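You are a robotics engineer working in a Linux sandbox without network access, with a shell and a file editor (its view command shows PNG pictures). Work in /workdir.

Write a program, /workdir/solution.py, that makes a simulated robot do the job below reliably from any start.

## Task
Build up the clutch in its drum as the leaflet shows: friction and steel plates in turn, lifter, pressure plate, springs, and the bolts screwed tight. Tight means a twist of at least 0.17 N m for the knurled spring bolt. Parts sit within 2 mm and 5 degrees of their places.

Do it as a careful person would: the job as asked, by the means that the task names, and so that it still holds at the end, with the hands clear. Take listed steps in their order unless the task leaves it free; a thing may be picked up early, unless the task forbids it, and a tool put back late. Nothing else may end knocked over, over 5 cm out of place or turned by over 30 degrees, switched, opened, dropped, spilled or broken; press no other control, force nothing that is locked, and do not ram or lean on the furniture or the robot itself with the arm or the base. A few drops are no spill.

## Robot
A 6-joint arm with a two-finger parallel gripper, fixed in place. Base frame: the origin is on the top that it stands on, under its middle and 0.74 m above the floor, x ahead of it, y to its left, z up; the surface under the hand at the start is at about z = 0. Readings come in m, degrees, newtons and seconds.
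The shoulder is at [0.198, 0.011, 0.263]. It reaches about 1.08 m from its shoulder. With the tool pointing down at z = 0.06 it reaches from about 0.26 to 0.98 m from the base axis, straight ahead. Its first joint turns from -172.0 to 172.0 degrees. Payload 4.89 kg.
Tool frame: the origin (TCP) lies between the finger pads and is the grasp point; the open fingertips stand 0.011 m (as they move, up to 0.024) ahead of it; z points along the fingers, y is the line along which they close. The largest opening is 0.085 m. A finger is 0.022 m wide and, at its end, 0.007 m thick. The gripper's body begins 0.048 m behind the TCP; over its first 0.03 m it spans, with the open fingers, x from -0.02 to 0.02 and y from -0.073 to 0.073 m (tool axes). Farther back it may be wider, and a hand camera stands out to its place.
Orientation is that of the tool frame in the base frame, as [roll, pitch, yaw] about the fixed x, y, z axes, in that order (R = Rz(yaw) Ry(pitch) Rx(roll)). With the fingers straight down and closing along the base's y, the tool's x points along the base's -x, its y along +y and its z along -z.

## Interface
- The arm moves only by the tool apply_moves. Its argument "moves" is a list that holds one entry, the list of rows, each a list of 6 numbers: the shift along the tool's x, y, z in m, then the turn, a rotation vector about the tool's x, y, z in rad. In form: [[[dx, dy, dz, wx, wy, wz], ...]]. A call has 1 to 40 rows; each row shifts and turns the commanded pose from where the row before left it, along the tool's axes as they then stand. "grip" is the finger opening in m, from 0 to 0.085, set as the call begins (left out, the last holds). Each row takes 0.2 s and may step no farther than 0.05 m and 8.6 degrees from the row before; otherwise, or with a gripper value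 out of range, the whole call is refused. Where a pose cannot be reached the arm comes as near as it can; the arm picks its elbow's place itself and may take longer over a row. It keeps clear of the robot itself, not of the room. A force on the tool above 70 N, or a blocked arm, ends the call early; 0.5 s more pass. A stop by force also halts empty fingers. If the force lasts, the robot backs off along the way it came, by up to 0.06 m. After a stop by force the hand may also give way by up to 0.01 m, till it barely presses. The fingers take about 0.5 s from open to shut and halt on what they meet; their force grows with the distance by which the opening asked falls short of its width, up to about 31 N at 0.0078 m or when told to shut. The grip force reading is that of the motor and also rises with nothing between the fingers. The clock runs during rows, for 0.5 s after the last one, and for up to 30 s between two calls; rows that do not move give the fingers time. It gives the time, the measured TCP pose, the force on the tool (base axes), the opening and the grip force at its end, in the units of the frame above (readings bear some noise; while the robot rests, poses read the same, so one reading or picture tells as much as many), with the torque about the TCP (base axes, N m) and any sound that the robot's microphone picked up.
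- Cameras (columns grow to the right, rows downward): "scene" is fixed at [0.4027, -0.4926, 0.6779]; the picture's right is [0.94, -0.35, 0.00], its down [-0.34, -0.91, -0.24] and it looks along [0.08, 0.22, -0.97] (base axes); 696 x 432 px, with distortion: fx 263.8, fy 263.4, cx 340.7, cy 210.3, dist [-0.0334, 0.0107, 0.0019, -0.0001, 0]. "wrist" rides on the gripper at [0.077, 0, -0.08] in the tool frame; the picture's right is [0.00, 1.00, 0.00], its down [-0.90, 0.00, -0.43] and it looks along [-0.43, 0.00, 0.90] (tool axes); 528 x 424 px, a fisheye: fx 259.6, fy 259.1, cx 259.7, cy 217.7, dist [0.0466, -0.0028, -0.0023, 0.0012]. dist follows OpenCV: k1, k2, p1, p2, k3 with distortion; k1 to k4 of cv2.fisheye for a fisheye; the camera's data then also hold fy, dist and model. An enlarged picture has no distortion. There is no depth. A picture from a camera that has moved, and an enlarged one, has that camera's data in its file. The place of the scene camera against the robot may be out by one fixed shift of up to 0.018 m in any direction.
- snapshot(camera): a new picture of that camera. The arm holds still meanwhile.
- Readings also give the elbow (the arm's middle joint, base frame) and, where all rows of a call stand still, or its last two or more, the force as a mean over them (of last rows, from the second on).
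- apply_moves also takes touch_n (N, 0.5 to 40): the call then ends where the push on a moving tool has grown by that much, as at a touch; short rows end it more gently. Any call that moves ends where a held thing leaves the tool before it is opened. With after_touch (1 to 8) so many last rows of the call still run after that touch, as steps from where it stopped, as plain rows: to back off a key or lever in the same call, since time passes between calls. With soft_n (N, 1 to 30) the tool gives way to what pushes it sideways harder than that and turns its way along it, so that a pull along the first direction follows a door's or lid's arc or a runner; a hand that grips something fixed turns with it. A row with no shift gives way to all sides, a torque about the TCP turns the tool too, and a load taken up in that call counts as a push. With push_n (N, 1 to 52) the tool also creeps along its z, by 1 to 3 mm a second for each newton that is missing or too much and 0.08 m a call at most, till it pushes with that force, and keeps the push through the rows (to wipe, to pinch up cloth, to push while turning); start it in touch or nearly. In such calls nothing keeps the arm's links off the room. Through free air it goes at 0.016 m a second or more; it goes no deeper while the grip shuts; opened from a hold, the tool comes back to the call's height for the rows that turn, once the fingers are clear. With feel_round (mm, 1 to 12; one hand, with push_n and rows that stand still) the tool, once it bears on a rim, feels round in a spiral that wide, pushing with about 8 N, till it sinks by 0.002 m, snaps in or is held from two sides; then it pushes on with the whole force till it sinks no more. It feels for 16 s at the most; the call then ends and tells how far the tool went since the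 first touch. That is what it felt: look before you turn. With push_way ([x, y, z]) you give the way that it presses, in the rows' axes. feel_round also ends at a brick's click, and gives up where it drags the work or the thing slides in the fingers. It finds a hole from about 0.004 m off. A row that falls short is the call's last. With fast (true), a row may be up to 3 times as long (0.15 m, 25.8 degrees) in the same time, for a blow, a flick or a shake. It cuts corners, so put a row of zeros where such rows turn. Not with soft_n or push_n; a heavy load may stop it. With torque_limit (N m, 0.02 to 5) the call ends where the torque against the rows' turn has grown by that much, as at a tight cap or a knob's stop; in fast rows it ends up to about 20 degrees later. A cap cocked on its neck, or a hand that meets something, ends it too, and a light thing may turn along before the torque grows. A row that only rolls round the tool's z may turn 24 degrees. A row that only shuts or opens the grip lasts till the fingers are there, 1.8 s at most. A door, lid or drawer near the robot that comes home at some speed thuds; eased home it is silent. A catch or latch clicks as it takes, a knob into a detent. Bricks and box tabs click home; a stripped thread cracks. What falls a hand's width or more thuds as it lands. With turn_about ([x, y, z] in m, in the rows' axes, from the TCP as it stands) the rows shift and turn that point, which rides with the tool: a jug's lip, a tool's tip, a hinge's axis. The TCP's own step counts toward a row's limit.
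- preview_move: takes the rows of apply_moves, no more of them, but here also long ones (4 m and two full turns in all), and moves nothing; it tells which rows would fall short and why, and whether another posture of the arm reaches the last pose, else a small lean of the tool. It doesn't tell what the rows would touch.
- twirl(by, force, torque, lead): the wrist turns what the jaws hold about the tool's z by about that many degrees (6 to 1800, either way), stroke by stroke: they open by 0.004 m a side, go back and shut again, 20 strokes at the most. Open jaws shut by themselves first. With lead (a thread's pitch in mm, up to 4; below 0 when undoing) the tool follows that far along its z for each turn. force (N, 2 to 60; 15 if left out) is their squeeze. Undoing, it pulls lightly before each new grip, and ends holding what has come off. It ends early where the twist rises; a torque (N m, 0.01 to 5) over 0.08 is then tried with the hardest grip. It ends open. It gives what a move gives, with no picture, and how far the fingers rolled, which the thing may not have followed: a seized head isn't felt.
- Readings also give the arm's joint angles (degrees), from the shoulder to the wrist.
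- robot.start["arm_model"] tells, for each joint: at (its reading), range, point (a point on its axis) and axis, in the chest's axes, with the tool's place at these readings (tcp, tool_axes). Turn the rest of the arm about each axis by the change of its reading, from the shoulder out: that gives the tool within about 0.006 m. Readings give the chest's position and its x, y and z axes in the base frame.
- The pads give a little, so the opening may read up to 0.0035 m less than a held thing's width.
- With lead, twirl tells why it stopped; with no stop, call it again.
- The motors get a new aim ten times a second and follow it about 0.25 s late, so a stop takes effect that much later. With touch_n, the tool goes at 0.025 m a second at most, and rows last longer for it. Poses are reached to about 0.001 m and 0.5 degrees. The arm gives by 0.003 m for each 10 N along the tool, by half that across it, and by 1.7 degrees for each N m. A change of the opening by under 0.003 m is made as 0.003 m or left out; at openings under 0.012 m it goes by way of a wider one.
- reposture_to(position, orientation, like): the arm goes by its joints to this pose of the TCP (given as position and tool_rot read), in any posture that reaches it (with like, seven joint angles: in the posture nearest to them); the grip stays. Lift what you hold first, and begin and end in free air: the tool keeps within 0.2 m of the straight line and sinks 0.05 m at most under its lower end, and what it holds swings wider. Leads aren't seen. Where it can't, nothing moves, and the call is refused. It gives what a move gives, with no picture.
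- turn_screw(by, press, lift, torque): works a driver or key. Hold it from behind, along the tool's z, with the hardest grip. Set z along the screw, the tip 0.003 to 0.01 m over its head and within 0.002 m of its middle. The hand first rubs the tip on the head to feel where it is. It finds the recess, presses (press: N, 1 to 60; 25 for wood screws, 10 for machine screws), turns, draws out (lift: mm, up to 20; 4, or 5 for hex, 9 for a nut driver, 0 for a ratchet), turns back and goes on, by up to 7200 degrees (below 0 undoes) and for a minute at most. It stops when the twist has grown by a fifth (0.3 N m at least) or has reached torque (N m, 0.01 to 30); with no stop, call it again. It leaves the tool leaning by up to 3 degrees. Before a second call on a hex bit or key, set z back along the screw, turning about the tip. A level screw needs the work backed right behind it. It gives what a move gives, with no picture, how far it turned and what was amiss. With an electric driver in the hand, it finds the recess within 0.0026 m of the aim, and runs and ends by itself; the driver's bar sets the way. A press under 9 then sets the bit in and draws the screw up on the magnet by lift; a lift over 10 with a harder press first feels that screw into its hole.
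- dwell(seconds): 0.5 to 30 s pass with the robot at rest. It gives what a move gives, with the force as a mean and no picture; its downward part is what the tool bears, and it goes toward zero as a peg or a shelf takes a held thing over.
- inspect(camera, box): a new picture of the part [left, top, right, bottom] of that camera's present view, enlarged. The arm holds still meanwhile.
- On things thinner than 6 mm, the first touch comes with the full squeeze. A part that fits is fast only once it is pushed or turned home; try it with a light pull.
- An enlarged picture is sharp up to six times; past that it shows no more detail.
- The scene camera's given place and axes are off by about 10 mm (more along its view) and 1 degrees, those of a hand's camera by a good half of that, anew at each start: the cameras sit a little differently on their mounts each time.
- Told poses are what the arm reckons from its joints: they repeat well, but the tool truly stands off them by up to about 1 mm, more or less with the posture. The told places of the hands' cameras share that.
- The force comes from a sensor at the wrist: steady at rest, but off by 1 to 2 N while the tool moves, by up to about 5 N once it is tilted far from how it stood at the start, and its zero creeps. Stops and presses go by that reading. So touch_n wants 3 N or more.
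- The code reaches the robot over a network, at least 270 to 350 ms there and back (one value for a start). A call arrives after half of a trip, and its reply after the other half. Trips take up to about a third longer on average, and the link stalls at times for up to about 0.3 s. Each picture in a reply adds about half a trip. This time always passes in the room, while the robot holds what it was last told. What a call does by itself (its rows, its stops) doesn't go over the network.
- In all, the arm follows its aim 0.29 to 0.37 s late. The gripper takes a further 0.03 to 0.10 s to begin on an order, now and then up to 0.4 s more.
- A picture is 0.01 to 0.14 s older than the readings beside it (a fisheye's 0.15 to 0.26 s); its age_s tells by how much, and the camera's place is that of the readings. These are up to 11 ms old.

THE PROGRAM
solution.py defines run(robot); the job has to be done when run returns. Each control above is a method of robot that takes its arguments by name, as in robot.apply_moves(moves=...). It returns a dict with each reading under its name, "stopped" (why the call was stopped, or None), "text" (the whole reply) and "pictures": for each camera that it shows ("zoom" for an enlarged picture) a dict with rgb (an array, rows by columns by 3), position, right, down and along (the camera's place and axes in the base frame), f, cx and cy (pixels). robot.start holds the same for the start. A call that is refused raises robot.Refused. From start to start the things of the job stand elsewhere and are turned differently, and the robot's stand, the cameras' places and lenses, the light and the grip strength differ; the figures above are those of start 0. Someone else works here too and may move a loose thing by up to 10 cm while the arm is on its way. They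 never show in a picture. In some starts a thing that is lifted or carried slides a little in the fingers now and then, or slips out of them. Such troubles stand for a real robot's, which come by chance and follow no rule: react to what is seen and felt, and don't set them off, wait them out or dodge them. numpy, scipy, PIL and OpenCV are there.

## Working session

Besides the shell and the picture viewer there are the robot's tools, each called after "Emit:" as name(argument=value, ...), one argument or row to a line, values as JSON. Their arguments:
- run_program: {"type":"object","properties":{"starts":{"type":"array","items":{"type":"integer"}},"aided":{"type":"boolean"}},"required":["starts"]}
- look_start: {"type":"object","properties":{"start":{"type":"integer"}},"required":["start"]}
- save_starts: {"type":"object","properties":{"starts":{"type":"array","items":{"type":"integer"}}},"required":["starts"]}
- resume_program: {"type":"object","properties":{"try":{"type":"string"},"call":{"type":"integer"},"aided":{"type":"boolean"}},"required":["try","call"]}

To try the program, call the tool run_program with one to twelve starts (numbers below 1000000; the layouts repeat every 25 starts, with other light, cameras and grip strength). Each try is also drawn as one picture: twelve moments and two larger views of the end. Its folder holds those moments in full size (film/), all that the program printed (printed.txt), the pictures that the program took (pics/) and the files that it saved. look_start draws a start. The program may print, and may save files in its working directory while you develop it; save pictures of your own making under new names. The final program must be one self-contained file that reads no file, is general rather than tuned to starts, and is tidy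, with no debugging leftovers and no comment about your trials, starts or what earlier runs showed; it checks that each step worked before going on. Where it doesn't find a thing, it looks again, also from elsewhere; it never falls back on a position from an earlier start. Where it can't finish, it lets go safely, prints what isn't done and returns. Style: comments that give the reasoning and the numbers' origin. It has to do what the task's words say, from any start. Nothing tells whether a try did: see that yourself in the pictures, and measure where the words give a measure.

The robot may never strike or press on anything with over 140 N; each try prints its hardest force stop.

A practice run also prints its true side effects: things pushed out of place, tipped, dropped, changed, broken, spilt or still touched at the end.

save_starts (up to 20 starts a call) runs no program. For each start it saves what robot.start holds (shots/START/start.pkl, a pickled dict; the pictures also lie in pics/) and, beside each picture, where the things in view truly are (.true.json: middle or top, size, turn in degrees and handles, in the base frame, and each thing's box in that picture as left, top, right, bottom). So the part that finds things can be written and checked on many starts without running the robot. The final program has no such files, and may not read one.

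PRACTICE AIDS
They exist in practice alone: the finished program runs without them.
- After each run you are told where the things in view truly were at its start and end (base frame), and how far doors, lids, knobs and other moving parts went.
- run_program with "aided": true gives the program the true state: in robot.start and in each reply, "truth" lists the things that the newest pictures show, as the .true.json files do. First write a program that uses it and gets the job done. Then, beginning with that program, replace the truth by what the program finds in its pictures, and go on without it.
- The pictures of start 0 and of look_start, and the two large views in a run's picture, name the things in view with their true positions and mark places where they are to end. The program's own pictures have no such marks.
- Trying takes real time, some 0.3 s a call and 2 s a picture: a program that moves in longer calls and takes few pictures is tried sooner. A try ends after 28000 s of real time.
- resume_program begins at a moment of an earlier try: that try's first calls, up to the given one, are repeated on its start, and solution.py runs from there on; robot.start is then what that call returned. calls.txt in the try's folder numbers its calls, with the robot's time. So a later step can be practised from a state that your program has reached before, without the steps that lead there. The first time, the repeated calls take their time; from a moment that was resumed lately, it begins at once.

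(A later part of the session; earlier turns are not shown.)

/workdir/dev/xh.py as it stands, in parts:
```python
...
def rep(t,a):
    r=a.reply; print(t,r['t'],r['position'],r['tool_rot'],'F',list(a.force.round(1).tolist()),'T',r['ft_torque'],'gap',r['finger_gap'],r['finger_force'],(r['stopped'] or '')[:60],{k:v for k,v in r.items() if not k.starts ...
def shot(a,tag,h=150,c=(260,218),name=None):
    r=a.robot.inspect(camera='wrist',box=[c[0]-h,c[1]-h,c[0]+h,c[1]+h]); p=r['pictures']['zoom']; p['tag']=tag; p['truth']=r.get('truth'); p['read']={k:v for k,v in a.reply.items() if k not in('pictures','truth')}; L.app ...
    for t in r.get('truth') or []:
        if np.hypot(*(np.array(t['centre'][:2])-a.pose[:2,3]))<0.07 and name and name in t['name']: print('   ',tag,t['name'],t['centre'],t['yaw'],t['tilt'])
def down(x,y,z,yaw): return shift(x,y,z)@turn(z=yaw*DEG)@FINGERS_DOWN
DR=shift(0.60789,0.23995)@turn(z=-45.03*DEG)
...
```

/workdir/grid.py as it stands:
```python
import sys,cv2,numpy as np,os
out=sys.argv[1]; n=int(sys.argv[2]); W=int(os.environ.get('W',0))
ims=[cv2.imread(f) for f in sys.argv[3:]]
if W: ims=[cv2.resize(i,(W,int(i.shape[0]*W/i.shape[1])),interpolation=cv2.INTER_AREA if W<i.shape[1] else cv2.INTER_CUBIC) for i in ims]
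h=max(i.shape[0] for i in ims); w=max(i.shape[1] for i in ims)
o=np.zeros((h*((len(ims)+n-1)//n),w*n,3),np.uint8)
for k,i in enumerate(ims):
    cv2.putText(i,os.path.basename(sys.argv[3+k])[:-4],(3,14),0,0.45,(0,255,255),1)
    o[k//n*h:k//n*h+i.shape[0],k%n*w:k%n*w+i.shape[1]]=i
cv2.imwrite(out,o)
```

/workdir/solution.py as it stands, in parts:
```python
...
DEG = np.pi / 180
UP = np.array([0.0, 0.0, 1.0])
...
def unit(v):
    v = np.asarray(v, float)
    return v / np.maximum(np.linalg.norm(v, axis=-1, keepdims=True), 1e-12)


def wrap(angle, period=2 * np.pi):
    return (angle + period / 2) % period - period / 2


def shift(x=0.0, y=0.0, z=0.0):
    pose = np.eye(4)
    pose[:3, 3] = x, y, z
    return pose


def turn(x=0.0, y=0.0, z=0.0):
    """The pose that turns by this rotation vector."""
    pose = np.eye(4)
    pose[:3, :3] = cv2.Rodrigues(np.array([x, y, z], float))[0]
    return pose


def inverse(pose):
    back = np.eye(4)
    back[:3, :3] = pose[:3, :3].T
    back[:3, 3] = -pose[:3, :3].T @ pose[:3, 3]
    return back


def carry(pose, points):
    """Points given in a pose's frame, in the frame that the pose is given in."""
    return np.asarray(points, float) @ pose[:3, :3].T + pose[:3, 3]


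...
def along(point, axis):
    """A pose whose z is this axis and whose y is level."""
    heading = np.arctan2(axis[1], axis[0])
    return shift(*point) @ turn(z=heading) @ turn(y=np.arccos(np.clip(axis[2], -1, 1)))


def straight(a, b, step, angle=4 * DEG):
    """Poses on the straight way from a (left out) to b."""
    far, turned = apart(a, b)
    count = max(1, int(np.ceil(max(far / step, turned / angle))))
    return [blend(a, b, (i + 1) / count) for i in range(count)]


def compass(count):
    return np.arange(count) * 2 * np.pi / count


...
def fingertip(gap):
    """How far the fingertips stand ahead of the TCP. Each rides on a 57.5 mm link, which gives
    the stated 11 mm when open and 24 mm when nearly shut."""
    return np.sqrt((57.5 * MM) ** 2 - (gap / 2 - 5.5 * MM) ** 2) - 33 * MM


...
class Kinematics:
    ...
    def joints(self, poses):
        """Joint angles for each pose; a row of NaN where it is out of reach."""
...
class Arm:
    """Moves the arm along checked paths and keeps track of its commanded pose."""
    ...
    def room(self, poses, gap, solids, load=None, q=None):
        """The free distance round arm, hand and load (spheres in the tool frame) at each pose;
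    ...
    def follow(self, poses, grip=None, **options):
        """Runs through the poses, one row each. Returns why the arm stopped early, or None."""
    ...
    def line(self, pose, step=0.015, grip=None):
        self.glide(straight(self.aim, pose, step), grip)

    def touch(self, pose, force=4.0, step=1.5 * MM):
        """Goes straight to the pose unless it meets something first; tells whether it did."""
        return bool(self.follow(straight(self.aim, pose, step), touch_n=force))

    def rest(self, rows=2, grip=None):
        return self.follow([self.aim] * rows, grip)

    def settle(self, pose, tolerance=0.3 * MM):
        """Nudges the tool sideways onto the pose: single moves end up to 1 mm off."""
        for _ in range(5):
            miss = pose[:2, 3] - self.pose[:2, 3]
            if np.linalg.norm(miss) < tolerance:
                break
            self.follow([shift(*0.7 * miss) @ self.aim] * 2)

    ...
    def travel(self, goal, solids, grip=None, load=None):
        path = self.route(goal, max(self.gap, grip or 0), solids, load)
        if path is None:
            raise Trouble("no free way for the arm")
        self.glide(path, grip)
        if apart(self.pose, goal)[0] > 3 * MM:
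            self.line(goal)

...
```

Emit:
resume_program(
  try="runs/009_start9",
  call=97,
  aided=true,
)

```text
start 9: the program crashed; ended at 326 s after 62 calls; force stops 0; side effects: none; picture: runs/010_start9/film.png
truly, at the start (base frame, m): friction plate middle [0.665, 0.488, 0.016], turned -129.0 degrees; steel plate middle [0.772, 0.621, 0.015], turned -118.0 degrees; friction plate middle [0.796, 0.383, 0.016], turned -107.0 degrees; steel plate middle [0.903, 0.516, 0.015], turned -96.0 degrees; friction plate middle [0.551, 0.015, 0.016], turned -91.0 degrees; clutch lifter middle [0.38, 0.002, 0.014], turned 118.0 degrees; pressure plate middle [0.355, -0.139, 0.016], turned -159.0 degrees; clutch spring middle [0.473, 0.281, 0.008], turned -152.0 degrees; clutch spring middle [0.312, 0.203, 0.008], turned 111.0 degrees; clutch spring middle [0.238, 0.174, 0.008], turned -135.0 degrees; knurled spring bolt middle [0.403, 0.286, 0.012], turned 63.0 degrees; knurled spring bolt middle [0.345, 0.257, 0.012], turned 140.0 degrees; knurled spring bolt middle [0.499, 0.321, 0.012], turned -40.0 degrees; small parts stand middle [0.385, 0.103, 0.015], turned -135.0 degrees
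truly, at the end (base frame, m): friction plate middle [0.608, 0.241, 0.042], turned -135.0 degrees; friction plate middle [0.608, 0.241, 0.047], turned -90.0 degrees; steel plate middle [0.608, 0.241, 0.05], turned -90.0 degrees; friction plate middle [0.555, 0.019, 0.016], turned -91.0 degrees; clutch lifter middle [0.608, 0.241, 0.055], turned 118.0 degrees; pressure plate middle [0.347, -0.138, 0.016], turned -170.0 degrees; clutch spring middle [0.473, 0.281, 0.008], turned -152.0 degrees; clutch spring middle [0.312, 0.203, 0.008], turned 111.0 degrees; clutch spring middle [0.238, 0.174, 0.008], turned -135.0 degrees; knurled spring bolt middle [0.403, 0.286, 0.012], turned 63.0 degrees; knurled spring bolt middle [0.345, 0.257, 0.012], turned 140.0 degrees; knurled spring bolt middle [0.499, 0.321, 0.012], turned -40.0 degrees; small parts stand middle [0.385, 0.103, 0.015], turned -135.0 degrees; ribbed drip mat middle [0.551, 0.015, 0.007], turned -135.0 degrees; spray can middle [0.431, -0.431, 0.105], turned -111.0 degrees
in 228.7 [0.6079, 0.2392, 0.0755] [179.8, 0.2, 135.1] F [-0.2, 0.0, -0.7] T [-0.01, -0.02, 0.0] gap 0.0856 0.0  
rel 230.4 [0.6079, 0.2392, 0.0754] [179.8, 0.2, 135.1] F [-0.2, 0.1, 0.0] T [-0.03, -0.05, 0.01] gap 0.0704 0.0  
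    rel steel plate [0.608, 0.24, 0.045] -134.0 0
    rel steel plate [0.608, 0.241, 0.05] -90.0 0
in 256.5 [0.608, 0.2403, 0.075] [-180.0, -0.2, 136.1] F [0.0, -0.4, -0.1] T [0.05, 0.0, 0.01] gap 0.0848 0.1  
rel 258.2 [0.6079, 0.2404, 0.075] [180.0, 0.3, 136.1] F [-0.0, -0.0, -0.4] T [0.01, -0.01, 0.0] gap 0.0748 0.1  
    rel friction plate [0.608, 0.241, 0.042] -135.0 0
    rel friction plate [0.608, 0.241, 0.047] -90.0 0
grip 279.6 [0.3804, 0.0016, 0.0392] [-179.8, -0.1, -180.0] F [-0.3, -0.3, -0.1] T [0.08, -0.08, 0.03] gap 0.012 25.7  
    lifter clutch lifter [0.38, 0.002, 0.013] 118.0 0
    lifter clutch lifter [0.607, 0.241, 0.083] 118.0 0
in 297.3 [0.6083, 0.24, 0.0801] [-179.9, 0.0, -180.0] F [0.1, -0.2, -0.2] T [0.01, 0.0, 0.01] gap 0.012 25.5 stopped in row 21: the force on the tool changed by as much  
    lifter clutch lifter [0.608, 0.241, 0.054] 118.0 0
    lifter clutch lifter [0.608, 0.241, 0.055] 118.0 0
    pp pressure plate [0.355, -0.139, 0.016] -159.0 0
down 320.1 [0.3545, -0.1395, 0.0451] [180.0, 0.0, 171.1] F [-0.3, 0.4, 0.6] T [-0.07, -0.07, 0.02] gap 0.0356 0.1 stopped in row 25: the force on the tool changed by as much  
grip 323.2 [0.3538, -0.1402, 0.0496] [179.9, 0.0, 171.1] F [0.2, 0.3, 0.0] T [-0.04, 0.07, 0.01] gap 0.0232 26.0  
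    pp pressure plate [0.354, -0.14, 0.016] -167.0 0
Traceback (most recent call last):
  File "solution.py", line 500, in run
    a.line(down(*P,z+0.03,y)); a.rest(3); rep('up',a); shot(a,'pp',100,(260,290),name='press')
    ~~~~~~^^^^^^^^^^^^^^^^^^^
  File "solution.py", line 387, in line
    self.glide(straight(self.aim, pose, step), grip)
    ~~~~~~~~~~^^^^^^^^^^^^^^^^^^^^^^^^^^^^^^^^^^^^^^
  File "solution.py", line 382, in glide
    raise Trouble(stopped)
<run_path>.Trouble: stopped in row 4: the held thing left the tool; the commanded pose is now the measured one
```

```bash
cd /workdir; W=400 python grid.py pics/g.png 4 $(ls runs/010_start9/pics/*.png | tail -8)
```

```text
(no output)
```

View /workdir/pics/g.png

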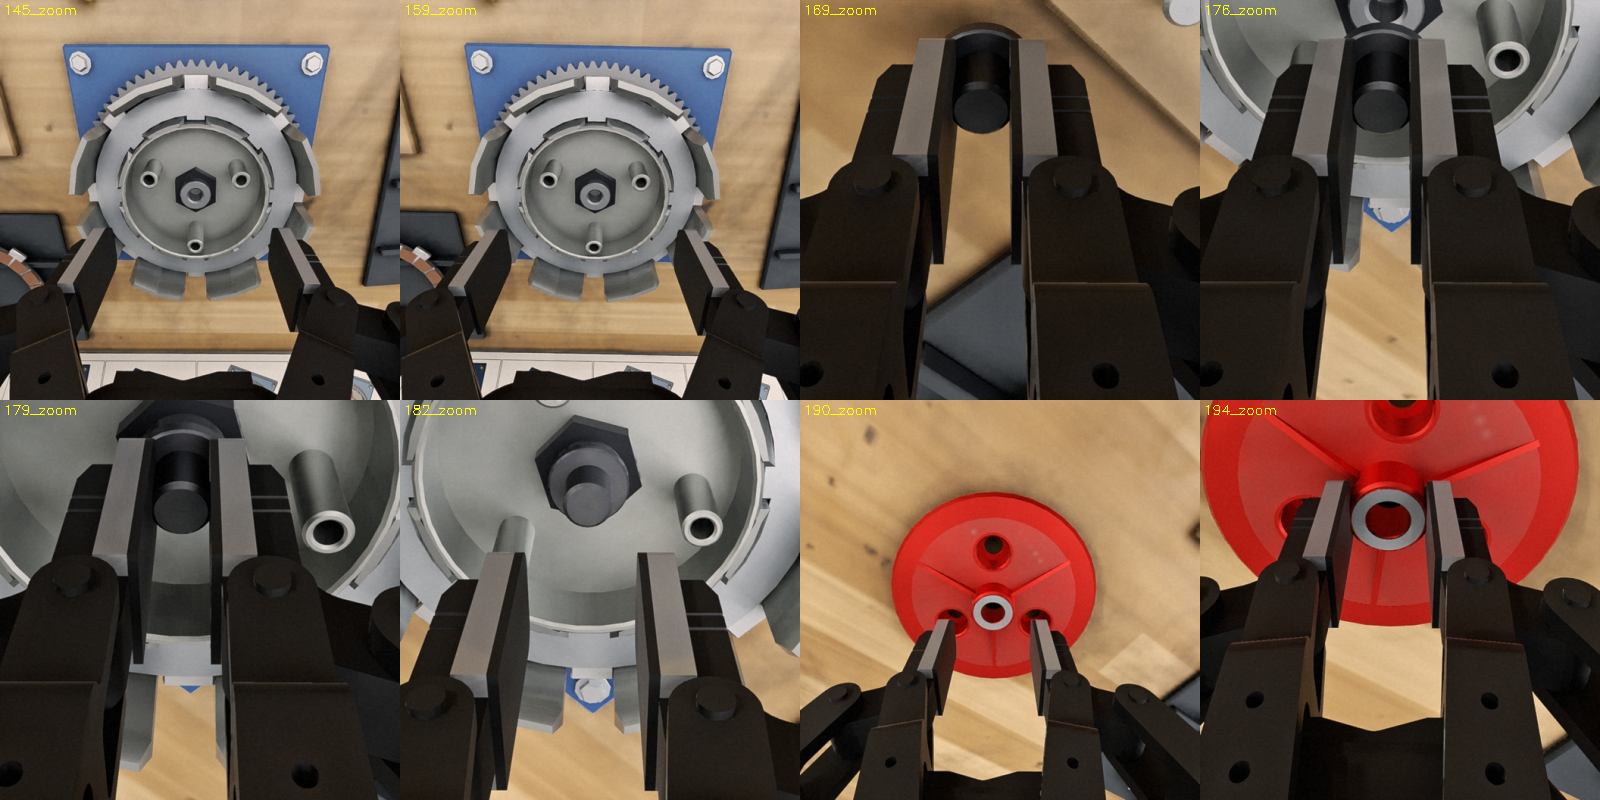

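```bash
cd /workdir; cat >> dev/xh.py <<'EOF'
def truth(a,name):
    r=a.robot.inspect(camera='wrist',box=[110,68,410,368])
    T=[t for t in r['truth'] if name in t['name']]
    t=min(T,key=lambda t:np.linalg.norm(np.array(t['centre'])-a.pose[:3,3])); print('    truth',t['name'],t['centre'],t['yaw'],t['tilt']); return t
EOF
cat > dev/e1.py <<'EOF'
def run(robot):
    a=Arm(robot); D=DR[:2,3]
    for zt,dy in ((0.027,0),(0.0255,0),(0.0255,60),(0.024,0),(0.027,30)):
        t=truth(a,'press'); P=t['centre'][:2]; y=171+wrap(t['yaw']+150+dy-171,120); print('--',zt,dy,y)
        z=zt+fingertip(0.025)
        a.line(down(*P,z+0.02,y),grip=0.036); a.line(down(*P,z,y)); a.rest(4,0); rep('grip',a); truth(a,'press')
        for h in (0.003,0.008,0.02):
            a.follow(straight(a.aim,down(*P,z+h,y),0.004)+[down(*P,z+h,y)]*3); rep('up',a)
        truth(a,'press')
        a.touch(down(*P,z,y)); a.rest(3,0.036); a.line(down(*P,z+0.03,y))
EOF
cat src/*.py dev/xh.py dev/e1.py > solution.py
```

```text
(no output)
```

Emit:
resume_program(
  try="runs/010_start9",
  call=190,
  aided=true,
)

```text
refused: call: 1 to 159 in that try
```

```bash
cd /workdir; tail -n 12 runs/010_start9/calls.txt; grep inspect runs/010_start9/calls.txt | tr '\n' ';'; echo; wc -l runs/009_start9/calls.txt; grep inspect runs/009_start9/calls.txt | tr '\n' ';'
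```

```text
148 306.6 s apply_moves
149 308.1 s apply_moves
150 309.5 s apply_moves
151 310.9 s apply_moves
152 312.3 s apply_moves
153 313.6 s apply_moves
154 314.0 s inspect
155 320.1 s apply_moves
156 321.5 s apply_moves
157 323.2 s apply_moves
158 323.6 s inspect
159 325.6 s apply_moves
2 2.8 s inspect;5 11.3 s inspect;8 18.3 s inspect;12 26.0 s inspect;16 33.1 s inspect;18 37.2 s inspect;20 42.6 s inspect;22 45.0 s inspect;24 46.8 s inspect;29 60.9 s inspect;31 65.0 s inspect;35 74.4 s inspect;42 88.1 s inspect;50 100.9 s inspect;53 106.2 s inspect;61 124.6 s inspect;69 137.3 s inspect;72 142.8 s inspect;78 159.4 s inspect;80 164.4 s inspect;84 173.7 s inspect;91 187.6 s inspect;94 193.2 s inspect;97 198.6 s inspect;114 232.6 s inspect;126 260.4 s inspect;135 279.9 s inspect;142 291.9 s inspect;144 297.6 s inspect;147 301.9 s inspect;154 314.0 s inspect;158 323.6 s inspect;
113 runs/009_start9/calls.txt
2 2.8 s inspect;5 11.3 s inspect;8 18.3 s inspect;12 26.0 s inspect;16 33.1 s inspect;18 37.2 s inspect;20 42.6 s inspect;22 45.0 s inspect;24 46.8 s inspect;29 60.9 s inspect;31 65.0 s inspect;35 74.4 s inspect;42 88.1 s inspect;50 100.9 s inspect;53 106.2 s inspect;61 124.6 s inspect;69 137.3 s inspect;72 142.8 s inspect;78 159.4 s inspect;80 164.4 s inspect;84 173.7 s inspect;91 187.6 s inspect;94 193.2 s inspect;97 198.6 s inspect;105 215.9 s inspect;109 223.1 s inspect;112 228.4 s inspect;
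```

Emit:
resume_program(
  try="runs/010_start9",
  call=154,
  aided=true,
)

```text
start 9: the program crashed; ended at 362 s after 26 calls; force stops 0; side effects: none; picture: runs/011_start9/film.png
truly, at the start (base frame, m): friction plate middle [0.665, 0.488, 0.016], turned -129.0 degrees; steel plate middle [0.772, 0.621, 0.015], turned -118.0 degrees; friction plate middle [0.796, 0.383, 0.016], turned -107.0 degrees; steel plate middle [0.903, 0.516, 0.015], turned -96.0 degrees; friction plate middle [0.551, 0.015, 0.016], turned -91.0 degrees; clutch lifter middle [0.38, 0.002, 0.014], turned 118.0 degrees; pressure plate middle [0.355, -0.139, 0.016], turned -159.0 degrees; clutch spring middle [0.473, 0.281, 0.008], turned -152.0 degrees; clutch spring middle [0.312, 0.203, 0.008], turned 111.0 degrees; clutch spring middle [0.238, 0.174, 0.008], turned -135.0 degrees; knurled spring bolt middle [0.403, 0.286, 0.012], turned 63.0 degrees; knurled spring bolt middle [0.345, 0.257, 0.012], turned 140.0 degrees; knurled spring bolt middle [0.499, 0.321, 0.012], turned -40.0 degrees; small parts stand middle [0.385, 0.103, 0.015], turned -135.0 degrees
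truly, at the end (base frame, m): friction plate middle [0.608, 0.241, 0.042], turned -135.0 degrees; friction plate middle [0.608, 0.241, 0.047], turned -90.0 degrees; steel plate middle [0.608, 0.241, 0.05], turned -90.0 degrees; friction plate middle [0.555, 0.019, 0.016], turned -91.0 degrees; clutch lifter middle [0.608, 0.241, 0.055], turned 118.0 degrees; pressure plate middle [0.355, -0.14, 0.016], turned -159.0 degrees; clutch spring middle [0.473, 0.281, 0.008], turned -152.0 degrees; clutch spring middle [0.312, 0.203, 0.008], turned 111.0 degrees; clutch spring middle [0.238, 0.174, 0.008], turned -135.0 degrees; knurled spring bolt middle [0.403, 0.286, 0.012], turned 63.0 degrees; knurled spring bolt middle [0.345, 0.257, 0.012], turned 140.0 degrees; knurled spring bolt middle [0.499, 0.321, 0.012], turned -40.0 degrees; small parts stand middle [0.385, 0.103, 0.015], turned -135.0 degrees; ribbed drip mat middle [0.551, 0.015, 0.007], turned -135.0 degrees
    truth pressure plate [0.355, -0.139, 0.016] -159.0 0
-- 0.027 0 111.0
grip 325.4 [0.3545, -0.139, 0.0508] [179.9, 0.1, -69.1] F [-0.1, 0.2, 0.8] T [0.02, 0.0, 0.0] gap 0.0248 26.6  
    truth pressure plate [0.355, -0.139, 0.016] -159.0 0
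up 327.7 [0.355, -0.1394, 0.0534] [179.9, 0.1, -69.1] F [0.1, 0.2, -1.5] T [-0.03, 0.02, 0.0] gap 0.0248 25.9  
up 329.7 [0.3549, -0.1394, 0.0589] [179.9, 0.1, -69.1] F [-0.6, 0.2, -2.2] T [-0.03, -0.08, 0.0] gap 0.0248 25.4  
up 332.1 [0.3549, -0.1392, 0.0704] [179.9, 0.1, -69.1] F [-0.0, 0.6, -2.4] T [-0.08, 0.02, -0.01] gap 0.0248 25.9  
    truth pressure plate [0.355, -0.14, 0.036] -159.0 0
    truth pressure plate [0.355, -0.14, 0.016] -159.0 0
-- 0.0255 0 111.0
grip 345.3 [0.3547, -0.1395, 0.0497] [180.0, -0.3, -69.1] F [-0.4, 0.3, 0.3] T [-0.07, -0.09, -0.01] gap 0.0248 26.4  
    truth pressure plate [0.355, -0.14, 0.016] -159.0 0
up 347.6 [0.3553, -0.1405, 0.0526] [-179.9, -0.3, -69.1] F [-0.4, 0.7, -1.7] T [-0.13, -0.03, 0.0] gap 0.0248 26.2  
up 349.6 [0.3553, -0.1406, 0.0576] [-179.9, -0.3, -69.1] F [-0.1, 0.2, -1.9] T [-0.03, 0.0, -0.01] gap 0.0248 26.0  
up 352.0 [0.3553, -0.1406, 0.0695] [-179.9, -0.3, -69.1] F [0.0, 0.3, -2.2] T [-0.04, 0.01, -0.01] gap 0.0248 25.3  
    truth pressure plate [0.355, -0.14, 0.036] -159.0 0
    truth pressure plate [0.355, -0.14, 0.016] -159.0 0
-- 0.0255 60 171.0
Traceback (most recent call last):
  File "solution.py", line 481, in run
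    a.line(down(*P,z+0.02,y),grip=0.036); a.line(down(*P,z,y)); a.rest(4,0); rep('grip',a); truth(a,'press')
    ~~~~~~^^^^^^^^^^^^^^^^^^^^^^^^^^^^^^
  File "solution.py", line 387, in line
    self.glide(straight(self.aim, pose, step), grip)
    ~~~~~~~~~~^^^^^^^^^^^^^^^^^^^^^^^^^^^^^^^^^^^^^^
  File "solution.py", line 380, in glide
    stopped = self.follow(list(poses) + [poses[-1]], grip)
  File "solution.py", line 370, in follow
    raise Trouble("the arm fell short of a pose")
<run_path>.Trouble: the arm fell short of a pose
```

```bash
cd /workdir; cat > dev/e1.py <<'EOF'
def run(robot):
    a=Arm(robot); D=DR[:2,3]
    for zt,dy,dx in ((0.027,0,0),(0.0255,0,0),(0.0255,0,-0.001),(0.0255,59,0),(0.024,0,0),(0.027,30,0),(0.027,15,0),(0.027,-15,0),(0.027,7,0)):
        t=truth(a,'press'); P=np.array(t['centre'][:2])+dx; y=-9+wrap(t['yaw']+150+dy+9,120); print('--',zt,dy,y)
        z=zt+fingertip(0.025)
        a.line(down(*P,z+0.02,y),grip=0.036); a.line(down(*P,z,y)); a.rest(4,0); rep('grip',a)
        a.follow(straight(a.aim,down(*P,z+0.03,y),0.015)+[down(*P,z+0.03,y)]*3); rep('up',a)
        truth(a,'press')
        a.touch(down(*P,z,y)); a.rest(3,0.036); a.line(down(*P,z+0.03,y))
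EOF
cat src/*.py dev/xh.py dev/e1.py > solution.py
```

```text
(no output)
```

Emit:
resume_program(
  try="runs/010_start9",
  call=154,
  aided=true,
)

```text
start 9: the program ran to its end; ended at 472 s after 81 calls; force stops 0; side effects: none; picture: runs/012_start9/film.png
truly, at the start (base frame, m): friction plate middle [0.665, 0.488, 0.016], turned -129.0 degrees; steel plate middle [0.772, 0.621, 0.015], turned -118.0 degrees; friction plate middle [0.796, 0.383, 0.016], turned -107.0 degrees; steel plate middle [0.903, 0.516, 0.015], turned -96.0 degrees; friction plate middle [0.551, 0.015, 0.016], turned -91.0 degrees; clutch lifter middle [0.38, 0.002, 0.014], turned 118.0 degrees; pressure plate middle [0.355, -0.139, 0.016], turned -159.0 degrees; clutch spring middle [0.473, 0.281, 0.008], turned -152.0 degrees; clutch spring middle [0.312, 0.203, 0.008], turned 111.0 degrees; clutch spring middle [0.238, 0.174, 0.008], turned -135.0 degrees; knurled spring bolt middle [0.403, 0.286, 0.012], turned 63.0 degrees; knurled spring bolt middle [0.345, 0.257, 0.012], turned 140.0 degrees; knurled spring bolt middle [0.499, 0.321, 0.012], turned -40.0 degrees; small parts stand middle [0.385, 0.103, 0.015], turned -135.0 degrees
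truly, at the end (base frame, m): friction plate middle [0.608, 0.241, 0.042], turned -135.0 degrees; friction plate middle [0.608, 0.241, 0.047], turned -90.0 degrees; steel plate middle [0.608, 0.241, 0.05], turned -90.0 degrees; friction plate middle [0.555, 0.019, 0.016], turned -91.0 degrees; clutch lifter middle [0.608, 0.241, 0.055], turned 118.0 degrees; pressure plate middle [0.354, -0.149, 0.016], turned -177.0 degrees; clutch spring middle [0.473, 0.281, 0.008], turned -152.0 degrees; clutch spring middle [0.312, 0.203, 0.008], turned 111.0 degrees; clutch spring middle [0.238, 0.174, 0.008], turned -135.0 degrees; knurled spring bolt middle [0.403, 0.286, 0.012], turned 63.0 degrees; knurled spring bolt middle [0.345, 0.257, 0.012], turned 140.0 degrees; knurled spring bolt middle [0.499, 0.321, 0.012], turned -40.0 degrees; small parts stand middle [0.385, 0.103, 0.015], turned -135.0 degrees; ribbed drip mat middle [0.551, 0.015, 0.007], turned -135.0 degrees; spray can middle [0.431, -0.431, 0.105], turned -111.0 degrees
, 0.0493] [-179.9, -0.1, 154.7] F [-0.0, 0.2, 0.3] T [0.02, -0.09, 0.01] gap 0.024 25.9  
up 355.7 [0.3539, -0.1387, 0.0795] [-179.9, -0.1, 154.7] F [-0.5, 0.8, -2.0] T [-0.09, -0.08, 0.0] gap 0.0232 26.5  
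    truth pressure plate [0.355, -0.139, 0.047] 177.0 0
    truth pressure plate [0.355, -0.139, 0.016] 177.0 0
-- 0.0255 59 26.0
grip 372.5 [0.3552, -0.1389, 0.049] [179.9, 0.1, -153.8] F [-0.4, 0.2, 0.3] T [0.07, -0.07, -0.01] gap 0.0232 25.8  
up 374.7 [0.355, -0.1388, 0.0795] [179.8, 0.1, -153.8] F [-0.5, -0.0, -2.5] T [0.01, -0.08, -0.02] gap 0.0232 25.8  
    truth pressure plate [0.355, -0.139, 0.047] -176.0 0
    truth pressure plate [0.355, -0.139, 0.016] -176.0 0
-- 0.024 0 -26.0
grip 391.7 [0.355, -0.1389, 0.0486] [-179.8, -0.1, 153.9] F [-0.2, 0.5, 0.0] T [-0.13, 0.03, 0.02] gap 0.024 26.0  
up 393.7 [0.3552, -0.1388, 0.0781] [-179.7, -0.1, 153.9] F [-0.1, 0.9, -2.2] T [-0.16, -0.01, -0.01] gap 0.024 25.9  
    truth pressure plate [0.356, -0.139, 0.046] -176.0 0
    truth pressure plate [0.356, -0.139, 0.016] 176.0 0
-- 0.027 30 -4.0
grip 409.0 [0.356, -0.1389, 0.0511] [179.9, 0.2, 176.3] F [0.2, 0.6, 0.3] T [-0.14, 0.01, 0.03] gap 0.0248 25.6  
up 411.2 [0.356, -0.1386, 0.0809] [179.8, 0.2, 176.3] F [-0.1, 0.2, -2.0] T [0.0, -0.01, -0.01] gap 0.0248 25.6  
    truth pressure plate [0.355, -0.138, 0.046] 176.0 0
    truth pressure plate [0.356, -0.138, 0.016] 176.0 0
-- 0.027 15 -19.0
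grip 426.2 [0.3559, -0.1372, 0.0506] [-179.9, -0.1, 161.1] F [-0.3, 0.2, 0.4] T [0.0, -0.02, 0.0] gap 0.0232 25.7  
up 428.5 [0.3557, -0.1385, 0.081] [-179.9, -0.1, 161.1] F [-0.3, 0.5, -1.9] T [-0.06, -0.01, 0.0] gap 0.0232 25.3  
    truth pressure plate [0.355, -0.138, 0.047] -176.0 0
    truth pressure plate [0.355, -0.138, 0.016] -176.0 0
-- 0.027 -15 -41.0
grip 443.8 [0.3552, -0.1382, 0.0504] [-179.9, -0.2, 138.8] F [-0.6, 0.5, 0.8] T [-0.03, -0.09, 0.0] gap 0.0248 25.9  
up 446.0 [0.355, -0.1377, 0.0809] [-179.9, -0.2, 138.8] F [-0.3, 1.1, -2.1] T [-0.16, -0.04, -0.01] gap 0.0248 26.0  
    truth pressure plate [0.355, -0.138, 0.047] -176.0 0
    truth pressure plate [0.355, -0.138, 0.016] -176.0 0
-- 0.027 7 -19.0
grip 461.5 [0.355, -0.1383, 0.051] [179.9, 0.1, 160.9] F [0.0, 0.5, 0.6] T [0.04, 0.06, -0.01] gap 0.0232 26.1  
up 463.1 [0.3548, -0.1382, 0.0817] [179.9, 0.1, 160.9] F [-0.3, 0.5, -0.8] T [-0.04, -0.04, -0.01] gap 0.0 19.2 stopped in row 5: the held thing left the tool; the commande 
    truth pressure plate [0.356, -0.144, 0.016] -178.0 0
```

```bash
cd /workdir; head -14 runs/012_start9/printed.txt | cut -c1-190
```

```text
    truth pressure plate [0.355, -0.139, 0.016] -159.0 0
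-- 0.027 0 -9.0
grip 319.7 [0.3547, -0.1393, 0.0514] [180.0, 0.1, 171.1] F [-0.0, -0.3, -0.1] T [-0.02, -0.04, 0.01] gap 0.0232 25.6  
up 321.7 [0.3548, -0.1396, 0.0815] [179.9, 0.1, 171.1] F [-0.1, 0.7, -2.0] T [-0.11, 0.0, -0.01] gap 0.0232 25.6  
    truth pressure plate [0.355, -0.139, 0.046] -167.0 0
    truth pressure plate [0.355, -0.139, 0.016] -167.0 0
-- 0.0255 0 -17.0
grip 336.7 [0.3552, -0.1391, 0.0491] [179.8, 0.0, 163.0] F [-0.0, 1.0, 0.2] T [-0.09, -0.01, 0.01] gap 0.024 26.2  
up 338.9 [0.355, -0.139, 0.0797] [179.8, 0.1, 163.0] F [0.2, 0.2, -2.5] T [0.0, 0.04, -0.01] gap 0.0232 25.5  
    truth pressure plate [0.355, -0.138, 0.047] -175.0 0
    truth pressure plate [0.355, -0.138, 0.016] -175.0 0
-- 0.0255 0 -25.0
grip 353.5 [0.3538, -0.1392, 0.0493] [-179.9, -0.1, 154.7] F [-0.0, 0.2, 0.3] T [0.02, -0.09, 0.01] gap 0.024 25.9  
up 355.7 [0.3539, -0.1387, 0.0795] [-179.9, -0.1, 154.7] F [-0.5, 0.8, -2.0] T [-0.09, -0.08, 0.0] gap 0.0232 26.5  
```

```bash
cd /workdir; tail -1 runs/012_start9/calls.txt; cat > dev/e1.py <<'EOF'
def run(robot):
    a=Arm(robot); D=DR[:2,3]
    def plate(P,pyaw,tyaw,g,name):
        a.travel(down(*P,0.05,tyaw),W,grip=g)
        a.touch(down(*P,0.0075+fingertip(g),tyaw))
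        for gg in (0.07,0.076,0.085): a.rest(2,gg)
        a.line(down(*P,0.06,tyaw)); truth(a,name)
        y=tyaw+wrap(-135-pyaw,45)
        a.travel(down(*D,0.11,y),W,load=np.array([[0,0,0,0.03]])); a.line(down(*D,0.09,y)); a.settle(down(*D,0.09,y))
        a.touch(down(*D,0.0755,y)); rep('in',a)
        a.rest(3,0.075 if name=='fric' else 0.070); rep('rel',a)
        a.line(down(*D,0.12,y)); shot(a,'rel',name=name)
    plate([0.555,0.019],-91,-45,0.064,'fric')
    P=[0.354,-0.149]; y=-177+157.5
    a.travel(down(*P,0.08,y),W,grip=0.036); a.settle(down(*P,0.08,y))
    z=0.0255+fingertip(0.025)
    a.line(down(*P,z,y)); a.rest(3,0); rep('grip',a)
    a.line(down(*P,z+0.03,y)); t=truth(a,'press')
    y+=wrap(-45.03-(t['yaw']+90),120)
    a.travel(down(*D,z+0.085,y),W,load=np.array([[0,0,0.03,0.03]])); a.line(down(*D,z+0.073,y)); t=truth(a,'press')
    E=a.pose[:2,3]+np.array([0.608,0.2407])-t['centre'][:2]
    a.settle(down(*E,z+0.073,y)); shot(a,'pp',150,(260,260),name='press')
    a.touch(down(*E,z+0.035,y)); rep('in',a); shot(a,'pp',150,(260,260),name='press')
    a.rest(3,0.036); a.line(down(*D,0.15,y)); shot(a,'pp',120,(260,230),name='press')
EOF
cat src/*.py dev/xh.py dev/e1.py > solution.py
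```

```text
235 472.0 s apply_moves
```

Emit:
resume_program(
  try="runs/012_start9",
  call=235,
  aided=true,
)

```text
start 9: the program crashed; ended at 524 s after 27 calls; force stops 0; side effects: none; picture: runs/013_start9/film.png
truly, at the start (base frame, m): friction plate middle [0.665, 0.488, 0.016], turned -129.0 degrees; steel plate middle [0.772, 0.621, 0.015], turned -118.0 degrees; friction plate middle [0.796, 0.383, 0.016], turned -107.0 degrees; steel plate middle [0.903, 0.516, 0.015], turned -96.0 degrees; friction plate middle [0.551, 0.015, 0.016], turned -91.0 degrees; clutch lifter middle [0.38, 0.002, 0.014], turned 118.0 degrees; pressure plate middle [0.355, -0.139, 0.016], turned -159.0 degrees; clutch spring middle [0.473, 0.281, 0.008], turned -152.0 degrees; clutch spring middle [0.312, 0.203, 0.008], turned 111.0 degrees; clutch spring middle [0.238, 0.174, 0.008], turned -135.0 degrees; knurled spring bolt middle [0.403, 0.286, 0.012], turned 63.0 degrees; knurled spring bolt middle [0.345, 0.257, 0.012], turned 140.0 degrees; knurled spring bolt middle [0.499, 0.321, 0.012], turned -40.0 degrees; small parts stand middle [0.385, 0.103, 0.015], turned -135.0 degrees
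truly, at the end (base frame, m): friction plate middle [0.608, 0.241, 0.042], turned -135.0 degrees; steel plate middle [0.608, 0.24, 0.045], turned -134.0 degrees; friction plate middle [0.608, 0.241, 0.047], turned -90.0 degrees; steel plate middle [0.608, 0.241, 0.05], turned -90.0 degrees; friction plate middle [0.608, 0.24, 0.053], turned -90.0 degrees; clutch lifter middle [0.608, 0.241, 0.055], turned 118.0 degrees; pressure plate middle [0.354, -0.143, 0.016], turned -176.0 degrees; clutch spring middle [0.473, 0.281, 0.008], turned -152.0 degrees; clutch spring middle [0.312, 0.203, 0.008], turned 111.0 degrees; clutch spring middle [0.238, 0.174, 0.008], turned -135.0 degrees; knurled spring bolt middle [0.403, 0.286, 0.012], turned 63.0 degrees; knurled spring bolt middle [0.345, 0.257, 0.012], turned 140.0 degrees; knurled spring bolt middle [0.499, 0.321, 0.012], turned -40.0 degrees; small parts stand middle [0.385, 0.103, 0.015], turned -135.0 degrees; ribbed drip mat middle [0.551, 0.015, 0.007], turned -135.0 degrees; spray can middle [0.431, -0.431, 0.105], turned -111.0 degrees
    truth friction plate [0.555, 0.019, 0.051] -91.0 0
in 502.6 [0.6076, 0.2397, 0.0758] [179.7, 0.1, 136.0] F [0.0, 0.8, -0.5] T [-0.11, 0.01, -0.01] gap 0.0848 0.1  
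rel 504.4 [0.6076, 0.2397, 0.0758] [179.7, 0.0, 136.0] F [0.1, 0.8, -0.2] T [-0.11, 0.01, 0.0] gap 0.0748 0.2  
    rel friction plate [0.608, 0.241, 0.042] -135.0 0
    rel friction plate [0.608, 0.241, 0.047] -90.0 0
    rel friction plate [0.608, 0.24, 0.053] -90.0 0
grip 522.1 [0.3539, -0.1493, 0.0561] [-179.8, 0.0, 160.3] F [-3.6, 3.3, 21.3] T [0.01, 0.12, -0.03] gap 0.0 16.0  
Traceback (most recent call last):
  File "solution.py", line 493, in run
    a.line(down(*P,z+0.03,y)); t=truth(a,'press')
    ~~~~~~^^^^^^^^^^^^^^^^^^^
  File "solution.py", line 387, in line
    self.glide(straight(self.aim, pose, step), grip)
    ~~~~~~~~~~^^^^^^^^^^^^^^^^^^^^^^^^^^^^^^^^^^^^^^
  File "solution.py", line 382, in glide
    raise Trouble(stopped)
<run_path>.Trouble: stopped in row 3: the held thing left the tool; the commanded pose is now the measured one
```

```bash
cd /workdir; tail -1 runs/013_start9/calls.txt; cat > dev/e1.py <<'EOF'
def run(robot):
    a=Arm(robot); D=DR[:2,3]
    a.rest(2,0.036); t=truth(a,'press')
    P=t['centre'][:2]; y=t['yaw']+157.5
    a.travel(down(*P,0.08,y),W,grip=0.036); a.settle(down(*P,0.08,y))
    z=0.0255+fingertip(0.025)
    a.line(down(*P,z,y)); a.rest(3,0); rep('grip',a)
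    a.line(down(*P,z+0.03,y)); t=truth(a,'press')
    y+=wrap(-45.03-(t['yaw']+90),120)
    a.travel(down(*D,z+0.085,y),W,load=np.array([[0,0,0.03,0.03]])); a.line(down(*D,z+0.073,y)); t=truth(a,'press')
    E=a.pose[:2,3]+np.array([0.608,0.2407])-t['centre'][:2]
    a.settle(down(*E,z+0.073,y)); shot(a,'pp',150,(260,260),name='press')
    a.touch(down(*E,z+0.035,y)); rep('in',a); shot(a,'pp',150,(260,260),name='press')
    a.rest(3,0.036); a.line(down(*D,0.15,y)); shot(a,'pp',120,(260,230),name='press')
EOF
cat src/*.py dev/xh.py dev/e1.py > solution.py
```

```text
262 523.5 s apply_moves
```

Emit:
resume_program(
  try="runs/013_start9",
  call=262,
  aided=true,
)

```text
start 9: the program ran to its end; ended at 558 s after 21 calls; force stops 0; side effects: none; picture: runs/014_start9/film.png
truly, at the start (base frame, m): friction plate middle [0.665, 0.488, 0.016], turned -129.0 degrees; steel plate middle [0.772, 0.621, 0.015], turned -118.0 degrees; friction plate middle [0.796, 0.383, 0.016], turned -107.0 degrees; steel plate middle [0.903, 0.516, 0.015], turned -96.0 degrees; friction plate middle [0.551, 0.015, 0.016], turned -91.0 degrees; clutch lifter middle [0.38, 0.002, 0.014], turned 118.0 degrees; pressure plate middle [0.355, -0.139, 0.016], turned -159.0 degrees; clutch spring middle [0.473, 0.281, 0.008], turned -152.0 degrees; clutch spring middle [0.312, 0.203, 0.008], turned 111.0 degrees; clutch spring middle [0.238, 0.174, 0.008], turned -135.0 degrees; knurled spring bolt middle [0.403, 0.286, 0.012], turned 63.0 degrees; knurled spring bolt middle [0.345, 0.257, 0.012], turned 140.0 degrees; knurled spring bolt middle [0.499, 0.321, 0.012], turned -40.0 degrees; small parts stand middle [0.385, 0.103, 0.015], turned -135.0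 degrees
truly, at the end (base frame, m): friction plate middle [0.608, 0.241, 0.042], turned -135.0 degrees; steel plate middle [0.608, 0.24, 0.045], turned -134.0 degrees; friction plate middle [0.608, 0.241, 0.047], turned -90.0 degrees; friction plate middle [0.608, 0.241, 0.053], turned -90.0 degrees; clutch lifter middle [0.608, 0.241, 0.055], turned 118.0 degrees; pressure plate middle [0.608, 0.241, 0.06], turned -135.0 degrees; clutch spring middle [0.473, 0.281, 0.008], turned -152.0 degrees; clutch spring middle [0.312, 0.203, 0.008], turned 111.0 degrees; clutch spring middle [0.238, 0.174, 0.008], turned -135.0 degrees; knurled spring bolt middle [0.403, 0.286, 0.012], turned 63.0 degrees; knurled spring bolt middle [0.345, 0.257, 0.012], turned 140.0 degrees; knurled spring bolt middle [0.499, 0.321, 0.012], turned -40.0 degrees; ribbed drip mat middle [0.551, 0.015, 0.007], turned -135.0 degrees; small parts stand middle [0.385, 0.103, 0.015], turned -135.0 degrees; leaflet middle [0.83, 0.019, 0.133], turned -135.0 degrees; ribbed drip mat middle [0.784, 0.502, 0.007], turned -129.0 degrees
    truth pressure plate [0.354, -0.143, 0.016] -176.0 0
grip 538.4 [0.3536, -0.1427, 0.0498] [-179.9, -0.1, 161.6] F [-0.5, 0.6, 0.6] T [-0.06, -0.07, -0.01] gap 0.0232 25.7  
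    truth pressure plate [0.354, -0.143, 0.046] -176.0 0
    truth pressure plate [0.608, 0.241, 0.09] -135.0 0
    pp pressure plate [0.608, 0.241, 0.09] -135.0 0
in 553.6 [0.6084, 0.2401, 0.0934] [-180.0, 0.1, -157.5] F [-0.1, 0.6, 0.6] T [-0.16, -0.02, -0.02] gap 0.0232 26.1 stopped in row 23: the force on the tool changed by as much  
    pp pressure plate [0.608, 0.241, 0.06] -135.0 0
    pp pressure plate [0.608, 0.241, 0.06] -135.0 0
```

```bash
cd /workdir; tail -1 runs/014_start9/calls.txt; cat >> dev/xh.py <<'EOF'
DR=shift(0.6081,0.2403)@turn(z=-45.03*DEG)
def post(k): return (DR@turn(z=k*120*DEG)@shift(0.03))[:3,3]
def flip_pick(a,c,d,alpha,width,deep):
    # c: grip centre, d: level direction of the end that is to point down
    z=d*np.sin(alpha)-UP*np.cos(alpha); y=unit(np.cross(UP,d)); x=np.cross(y,z)
    if x[2]<0: x,y=-x,-y
    T=np.eye(4); T[:3,:3]=np.c_[x,y,z]; T[:3,3]=c-z*(fingertip(width)-deep)
    low=min(carry(T,[[s*0.011,0,fingertip(width)] for s in(-1,1)])[:,2]); 
    if low<0.0015: T=T@shift(x=(0.0015-low)/x[2])
    print('pick room',a.room(T,width+0.014,W),low)
    a.travel(shift(z=0.04)@T,W,grip=width+0.014); a.settle(shift(z=0.04)@T); a.touch(T); rep('down',a); a.rest(4,0); rep('grip',a)
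    P=along(c,-d); G=inverse(P)@a.pose
    a.line(shift(z=0.04)@T)
    return G
def place_pose(a,G,p,width):
    best=None
    for y in compass(24):
        T=shift(*p)@turn(z=y)@G; q=a.kin.joints(T)[0]
        if not np.isfinite(q).all(): continue
        r=a.room(shift(z=0.01)@T,width+0.012,W)[0]
        out=unit(np.r_[(p-DR[:3,3])[:2],0])
        s=-T[:3,2]@out+min(r,0.005)*100
        if best is None or s>best[0]: best=(s,T)
    print('place',best[0]); return best[1]
EOF
cat > dev/e1.py <<'EOF'
def run(robot):
    a=Arm(robot)
    for k,(x,y,yaw) in enumerate([(0.473,0.281,-152),(0.312,0.203,111),(0.238,0.174,-135)]):
        d=np.array([np.cos((yaw+90)*DEG),np.sin((yaw+90)*DEG),0])
        if (d@[x,y,0]>0)==(k>0): d=-d
        c=np.array([x,y,0.008])-0.007*d
        G=flip_pick(a,c,d,50*DEG,0.016,0.008); shot(a,'held',70,(260,280),name='clutch spring')
        p=post((k+1)%3)+[0,0,0.0626+0.022+0.006]
        T=place_pose(a,G,p,0.016)
        a.travel(shift(z=0.02)@T,W); a.line(T); a.settle(T); shot(a,'over',70,(260,260),name='clutch spring'); print('want',p)
        t=truth(a,'clutch spring'); e=p[:2]-t['centre'][:2]
        if np.linalg.norm(e)>0.0008: T=shift(*e)@T; a.settle(T)
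        a.touch(shift(z=-0.016)@T); rep('in',a); shot(a,'in',70,(260,260),name='clutch spring')
        a.rest(3,0.026); a.line(shift(z=0.03)@T); shot(a,'rel',70,(260,240),name='clutch spring')
EOF
cat src/*.py dev/xh.py dev/e1.py > solution.py
```

```text
283 558.2 s inspect
```

Emit:
resume_program(
  try="runs/014_start9",
  call=283,
  aided=true,
)

```text
start 9: the program crashed; ended at 585 s after 15 calls; force stops 0; side effects: none; picture: runs/015_start9/film.png
truly, at the start (base frame, m): friction plate middle [0.665, 0.488, 0.016], turned -129.0 degrees; steel plate middle [0.772, 0.621, 0.015], turned -118.0 degrees; friction plate middle [0.796, 0.383, 0.016], turned -107.0 degrees; steel plate middle [0.903, 0.516, 0.015], turned -96.0 degrees; friction plate middle [0.551, 0.015, 0.016], turned -91.0 degrees; clutch lifter middle [0.38, 0.002, 0.014], turned 118.0 degrees; pressure plate middle [0.355, -0.139, 0.016], turned -159.0 degrees; clutch spring middle [0.473, 0.281, 0.008], turned -152.0 degrees; clutch spring middle [0.312, 0.203, 0.008], turned 111.0 degrees; clutch spring middle [0.238, 0.174, 0.008], turned -135.0 degrees; knurled spring bolt middle [0.403, 0.286, 0.012], turned 63.0 degrees; knurled spring bolt middle [0.345, 0.257, 0.012], turned 140.0 degrees; knurled spring bolt middle [0.499, 0.321, 0.012], turned -40.0 degrees; small parts stand middle [0.385, 0.103, 0.015], turned -135.0 degrees
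truly, at the end (base frame, m): friction plate middle [0.608, 0.241, 0.042], turned -135.0 degrees; friction plate middle [0.608, 0.241, 0.047], turned -90.0 degrees; friction plate middle [0.608, 0.241, 0.053], turned -90.0 degrees; pressure plate middle [0.608, 0.241, 0.06], turned -135.0 degrees; clutch spring middle [0.473, 0.281, 0.008], turned -152.0 degrees; clutch spring middle [0.312, 0.203, 0.008], turned 111.0 degrees; clutch spring middle [0.238, 0.174, 0.008], turned -135.0 degrees; knurled spring bolt middle [0.403, 0.286, 0.012], turned 63.0 degrees; knurled spring bolt middle [0.345, 0.257, 0.012], turned 140.0 degrees; knurled spring bolt middle [0.499, 0.321, 0.012], turned -40.0 degrees; ribbed drip mat middle [0.784, 0.502, 0.007], turned -129.0 degrees; ribbed drip mat middle [0.551, 0.015, 0.007], turned -135.0 degrees; small parts stand middle [0.385, 0.103, 0.015], turned -135.0 degrees; leaflet middle [0.83, 0.019, 0.133], turned -135.0 degrees
pick room [-0.02258498] -0.00556878975180107
down 565.3 [0.4795, 0.2689, 0.0561] [179.9, -50.0, 118.2] F [-2.0, 2.8, 1.6] T [-0.33, -0.2, 0.03] gap 0.0296 0.0 stopped in row 9: the force on the tool changed by as much a 
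grip 567.3 [0.4796, 0.2689, 0.0562] [180.0, -50.0, 118.1] F [-0.8, 2.8, 1.0] T [-0.34, -0.15, 0.03] gap 0.0 21.3  
    held clutch spring [0.473, 0.281, 0.008] -152.0 90
place 1.1427882216256626
want [0.61587974 0.26927371 0.0906    ]
    truth clutch spring [0.473, 0.281, 0.008] -152.0 90
Traceback (most recent call last):
  File "solution.py", line 511, in run
    if np.linalg.norm(e)>0.0008: T=shift(*e)@T; a.settle(T)
                                                ~~~~~~~~^^^
  File "solution.py", line 402, in settle
    self.follow([shift(*0.7 * miss) @ self.aim] * 2)
    ~~~~~~~~~~~^^^^^^^^^^^^^^^^^^^^^^^^^^^^^^^^^^^^^
  File "solution.py", line 366, in follow
    self.note(self.robot.apply_moves(moves=[self.rows(batch)], **options))
              ~~~~~~~~~~~~~~~~~~~~~~^^^^^^^^^^^^^^^^^^^^^^^^^^^^^^^^^^^^^
Refused: row 1 steps farther than a row can; nothing moved
```

```bash
cd /workdir; cat >> dev/xh.py <<'EOF'
def flip_pose(c,d,alpha,width,sA,zA):
    z=d*np.sin(alpha)-UP*np.cos(alpha); y=unit(np.cross(UP,d)); x=np.cross(y,z)
    if x[2]<0: x,y=-x,-y
    T=np.eye(4); T[:3,:3]=np.c_[x,y,z]; A=c+sA*d; A[2]=zA
    T[:3,3]=A-T[:3,:3]@[-0.011,0,fingertip(width)]
    return T
def flip_pick(a,c,ds,alpha,width,sA,zA):
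    d=max(ds,key=lambda d:a.room(shift(z=0.01)@flip_pose(c,d,alpha,width,sA,zA),width+0.014,W)[0])
    T=flip_pose(c,d,alpha,width,sA,zA); r=a.room(T,width+0.014,W); print('pick room',r); assert r>0
    a.travel(shift(z=0.04)@T,W,grip=width+0.014); a.settle(shift(z=0.04)@T); a.touch(T); rep('down',a); a.rest(4,0); rep('grip',a)
    P=along(c,-d); G=inverse(P)@a.pose
    a.line(shift(z=0.04)@T)
    return G
EOF
cat > dev/e1.py <<'EOF'
def run(robot):
    a=Arm(robot)
    for k,(x,y,yaw) in enumerate([(0.473,0.281,-152),(0.312,0.203,111),(0.238,0.174,-135)]):
        d=np.array([np.cos((yaw+90)*DEG),np.sin((yaw+90)*DEG),0])
        c=np.array([x,y,0.008])
        G=flip_pick(a,c,[d,-d],50*DEG,0.016,-0.008,0.0015); shot(a,'held',70,(260,280),name='clutch spring')
        p=post((k+1)%3)+[0,0,0.0626+0.015+0.006]
        T=place_pose(a,G,p,0.016)
        a.travel(shift(z=0.02)@T,W); a.line(T); a.settle(T); shot(a,'over',70,(260,260),name='clutch spring'); print('want',p)
        t=truth(a,'clutch spring'); e=p[:2]-t['centre'][:2]
        if np.linalg.norm(e)>0.0008: T=shift(*e)@T; a.settle(T)
        a.touch(shift(z=-0.014)@T); rep('in',a); shot(a,'in',70,(260,260),name='clutch spring')
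        a.rest(3,0.026); a.line(shift(z=0.03)@T); shot(a,'rel',70,(260,240),name='clutch spring')
EOF
cat src/*.py dev/xh.py dev/e1.py > solution.py
```

```text
(no output)
```

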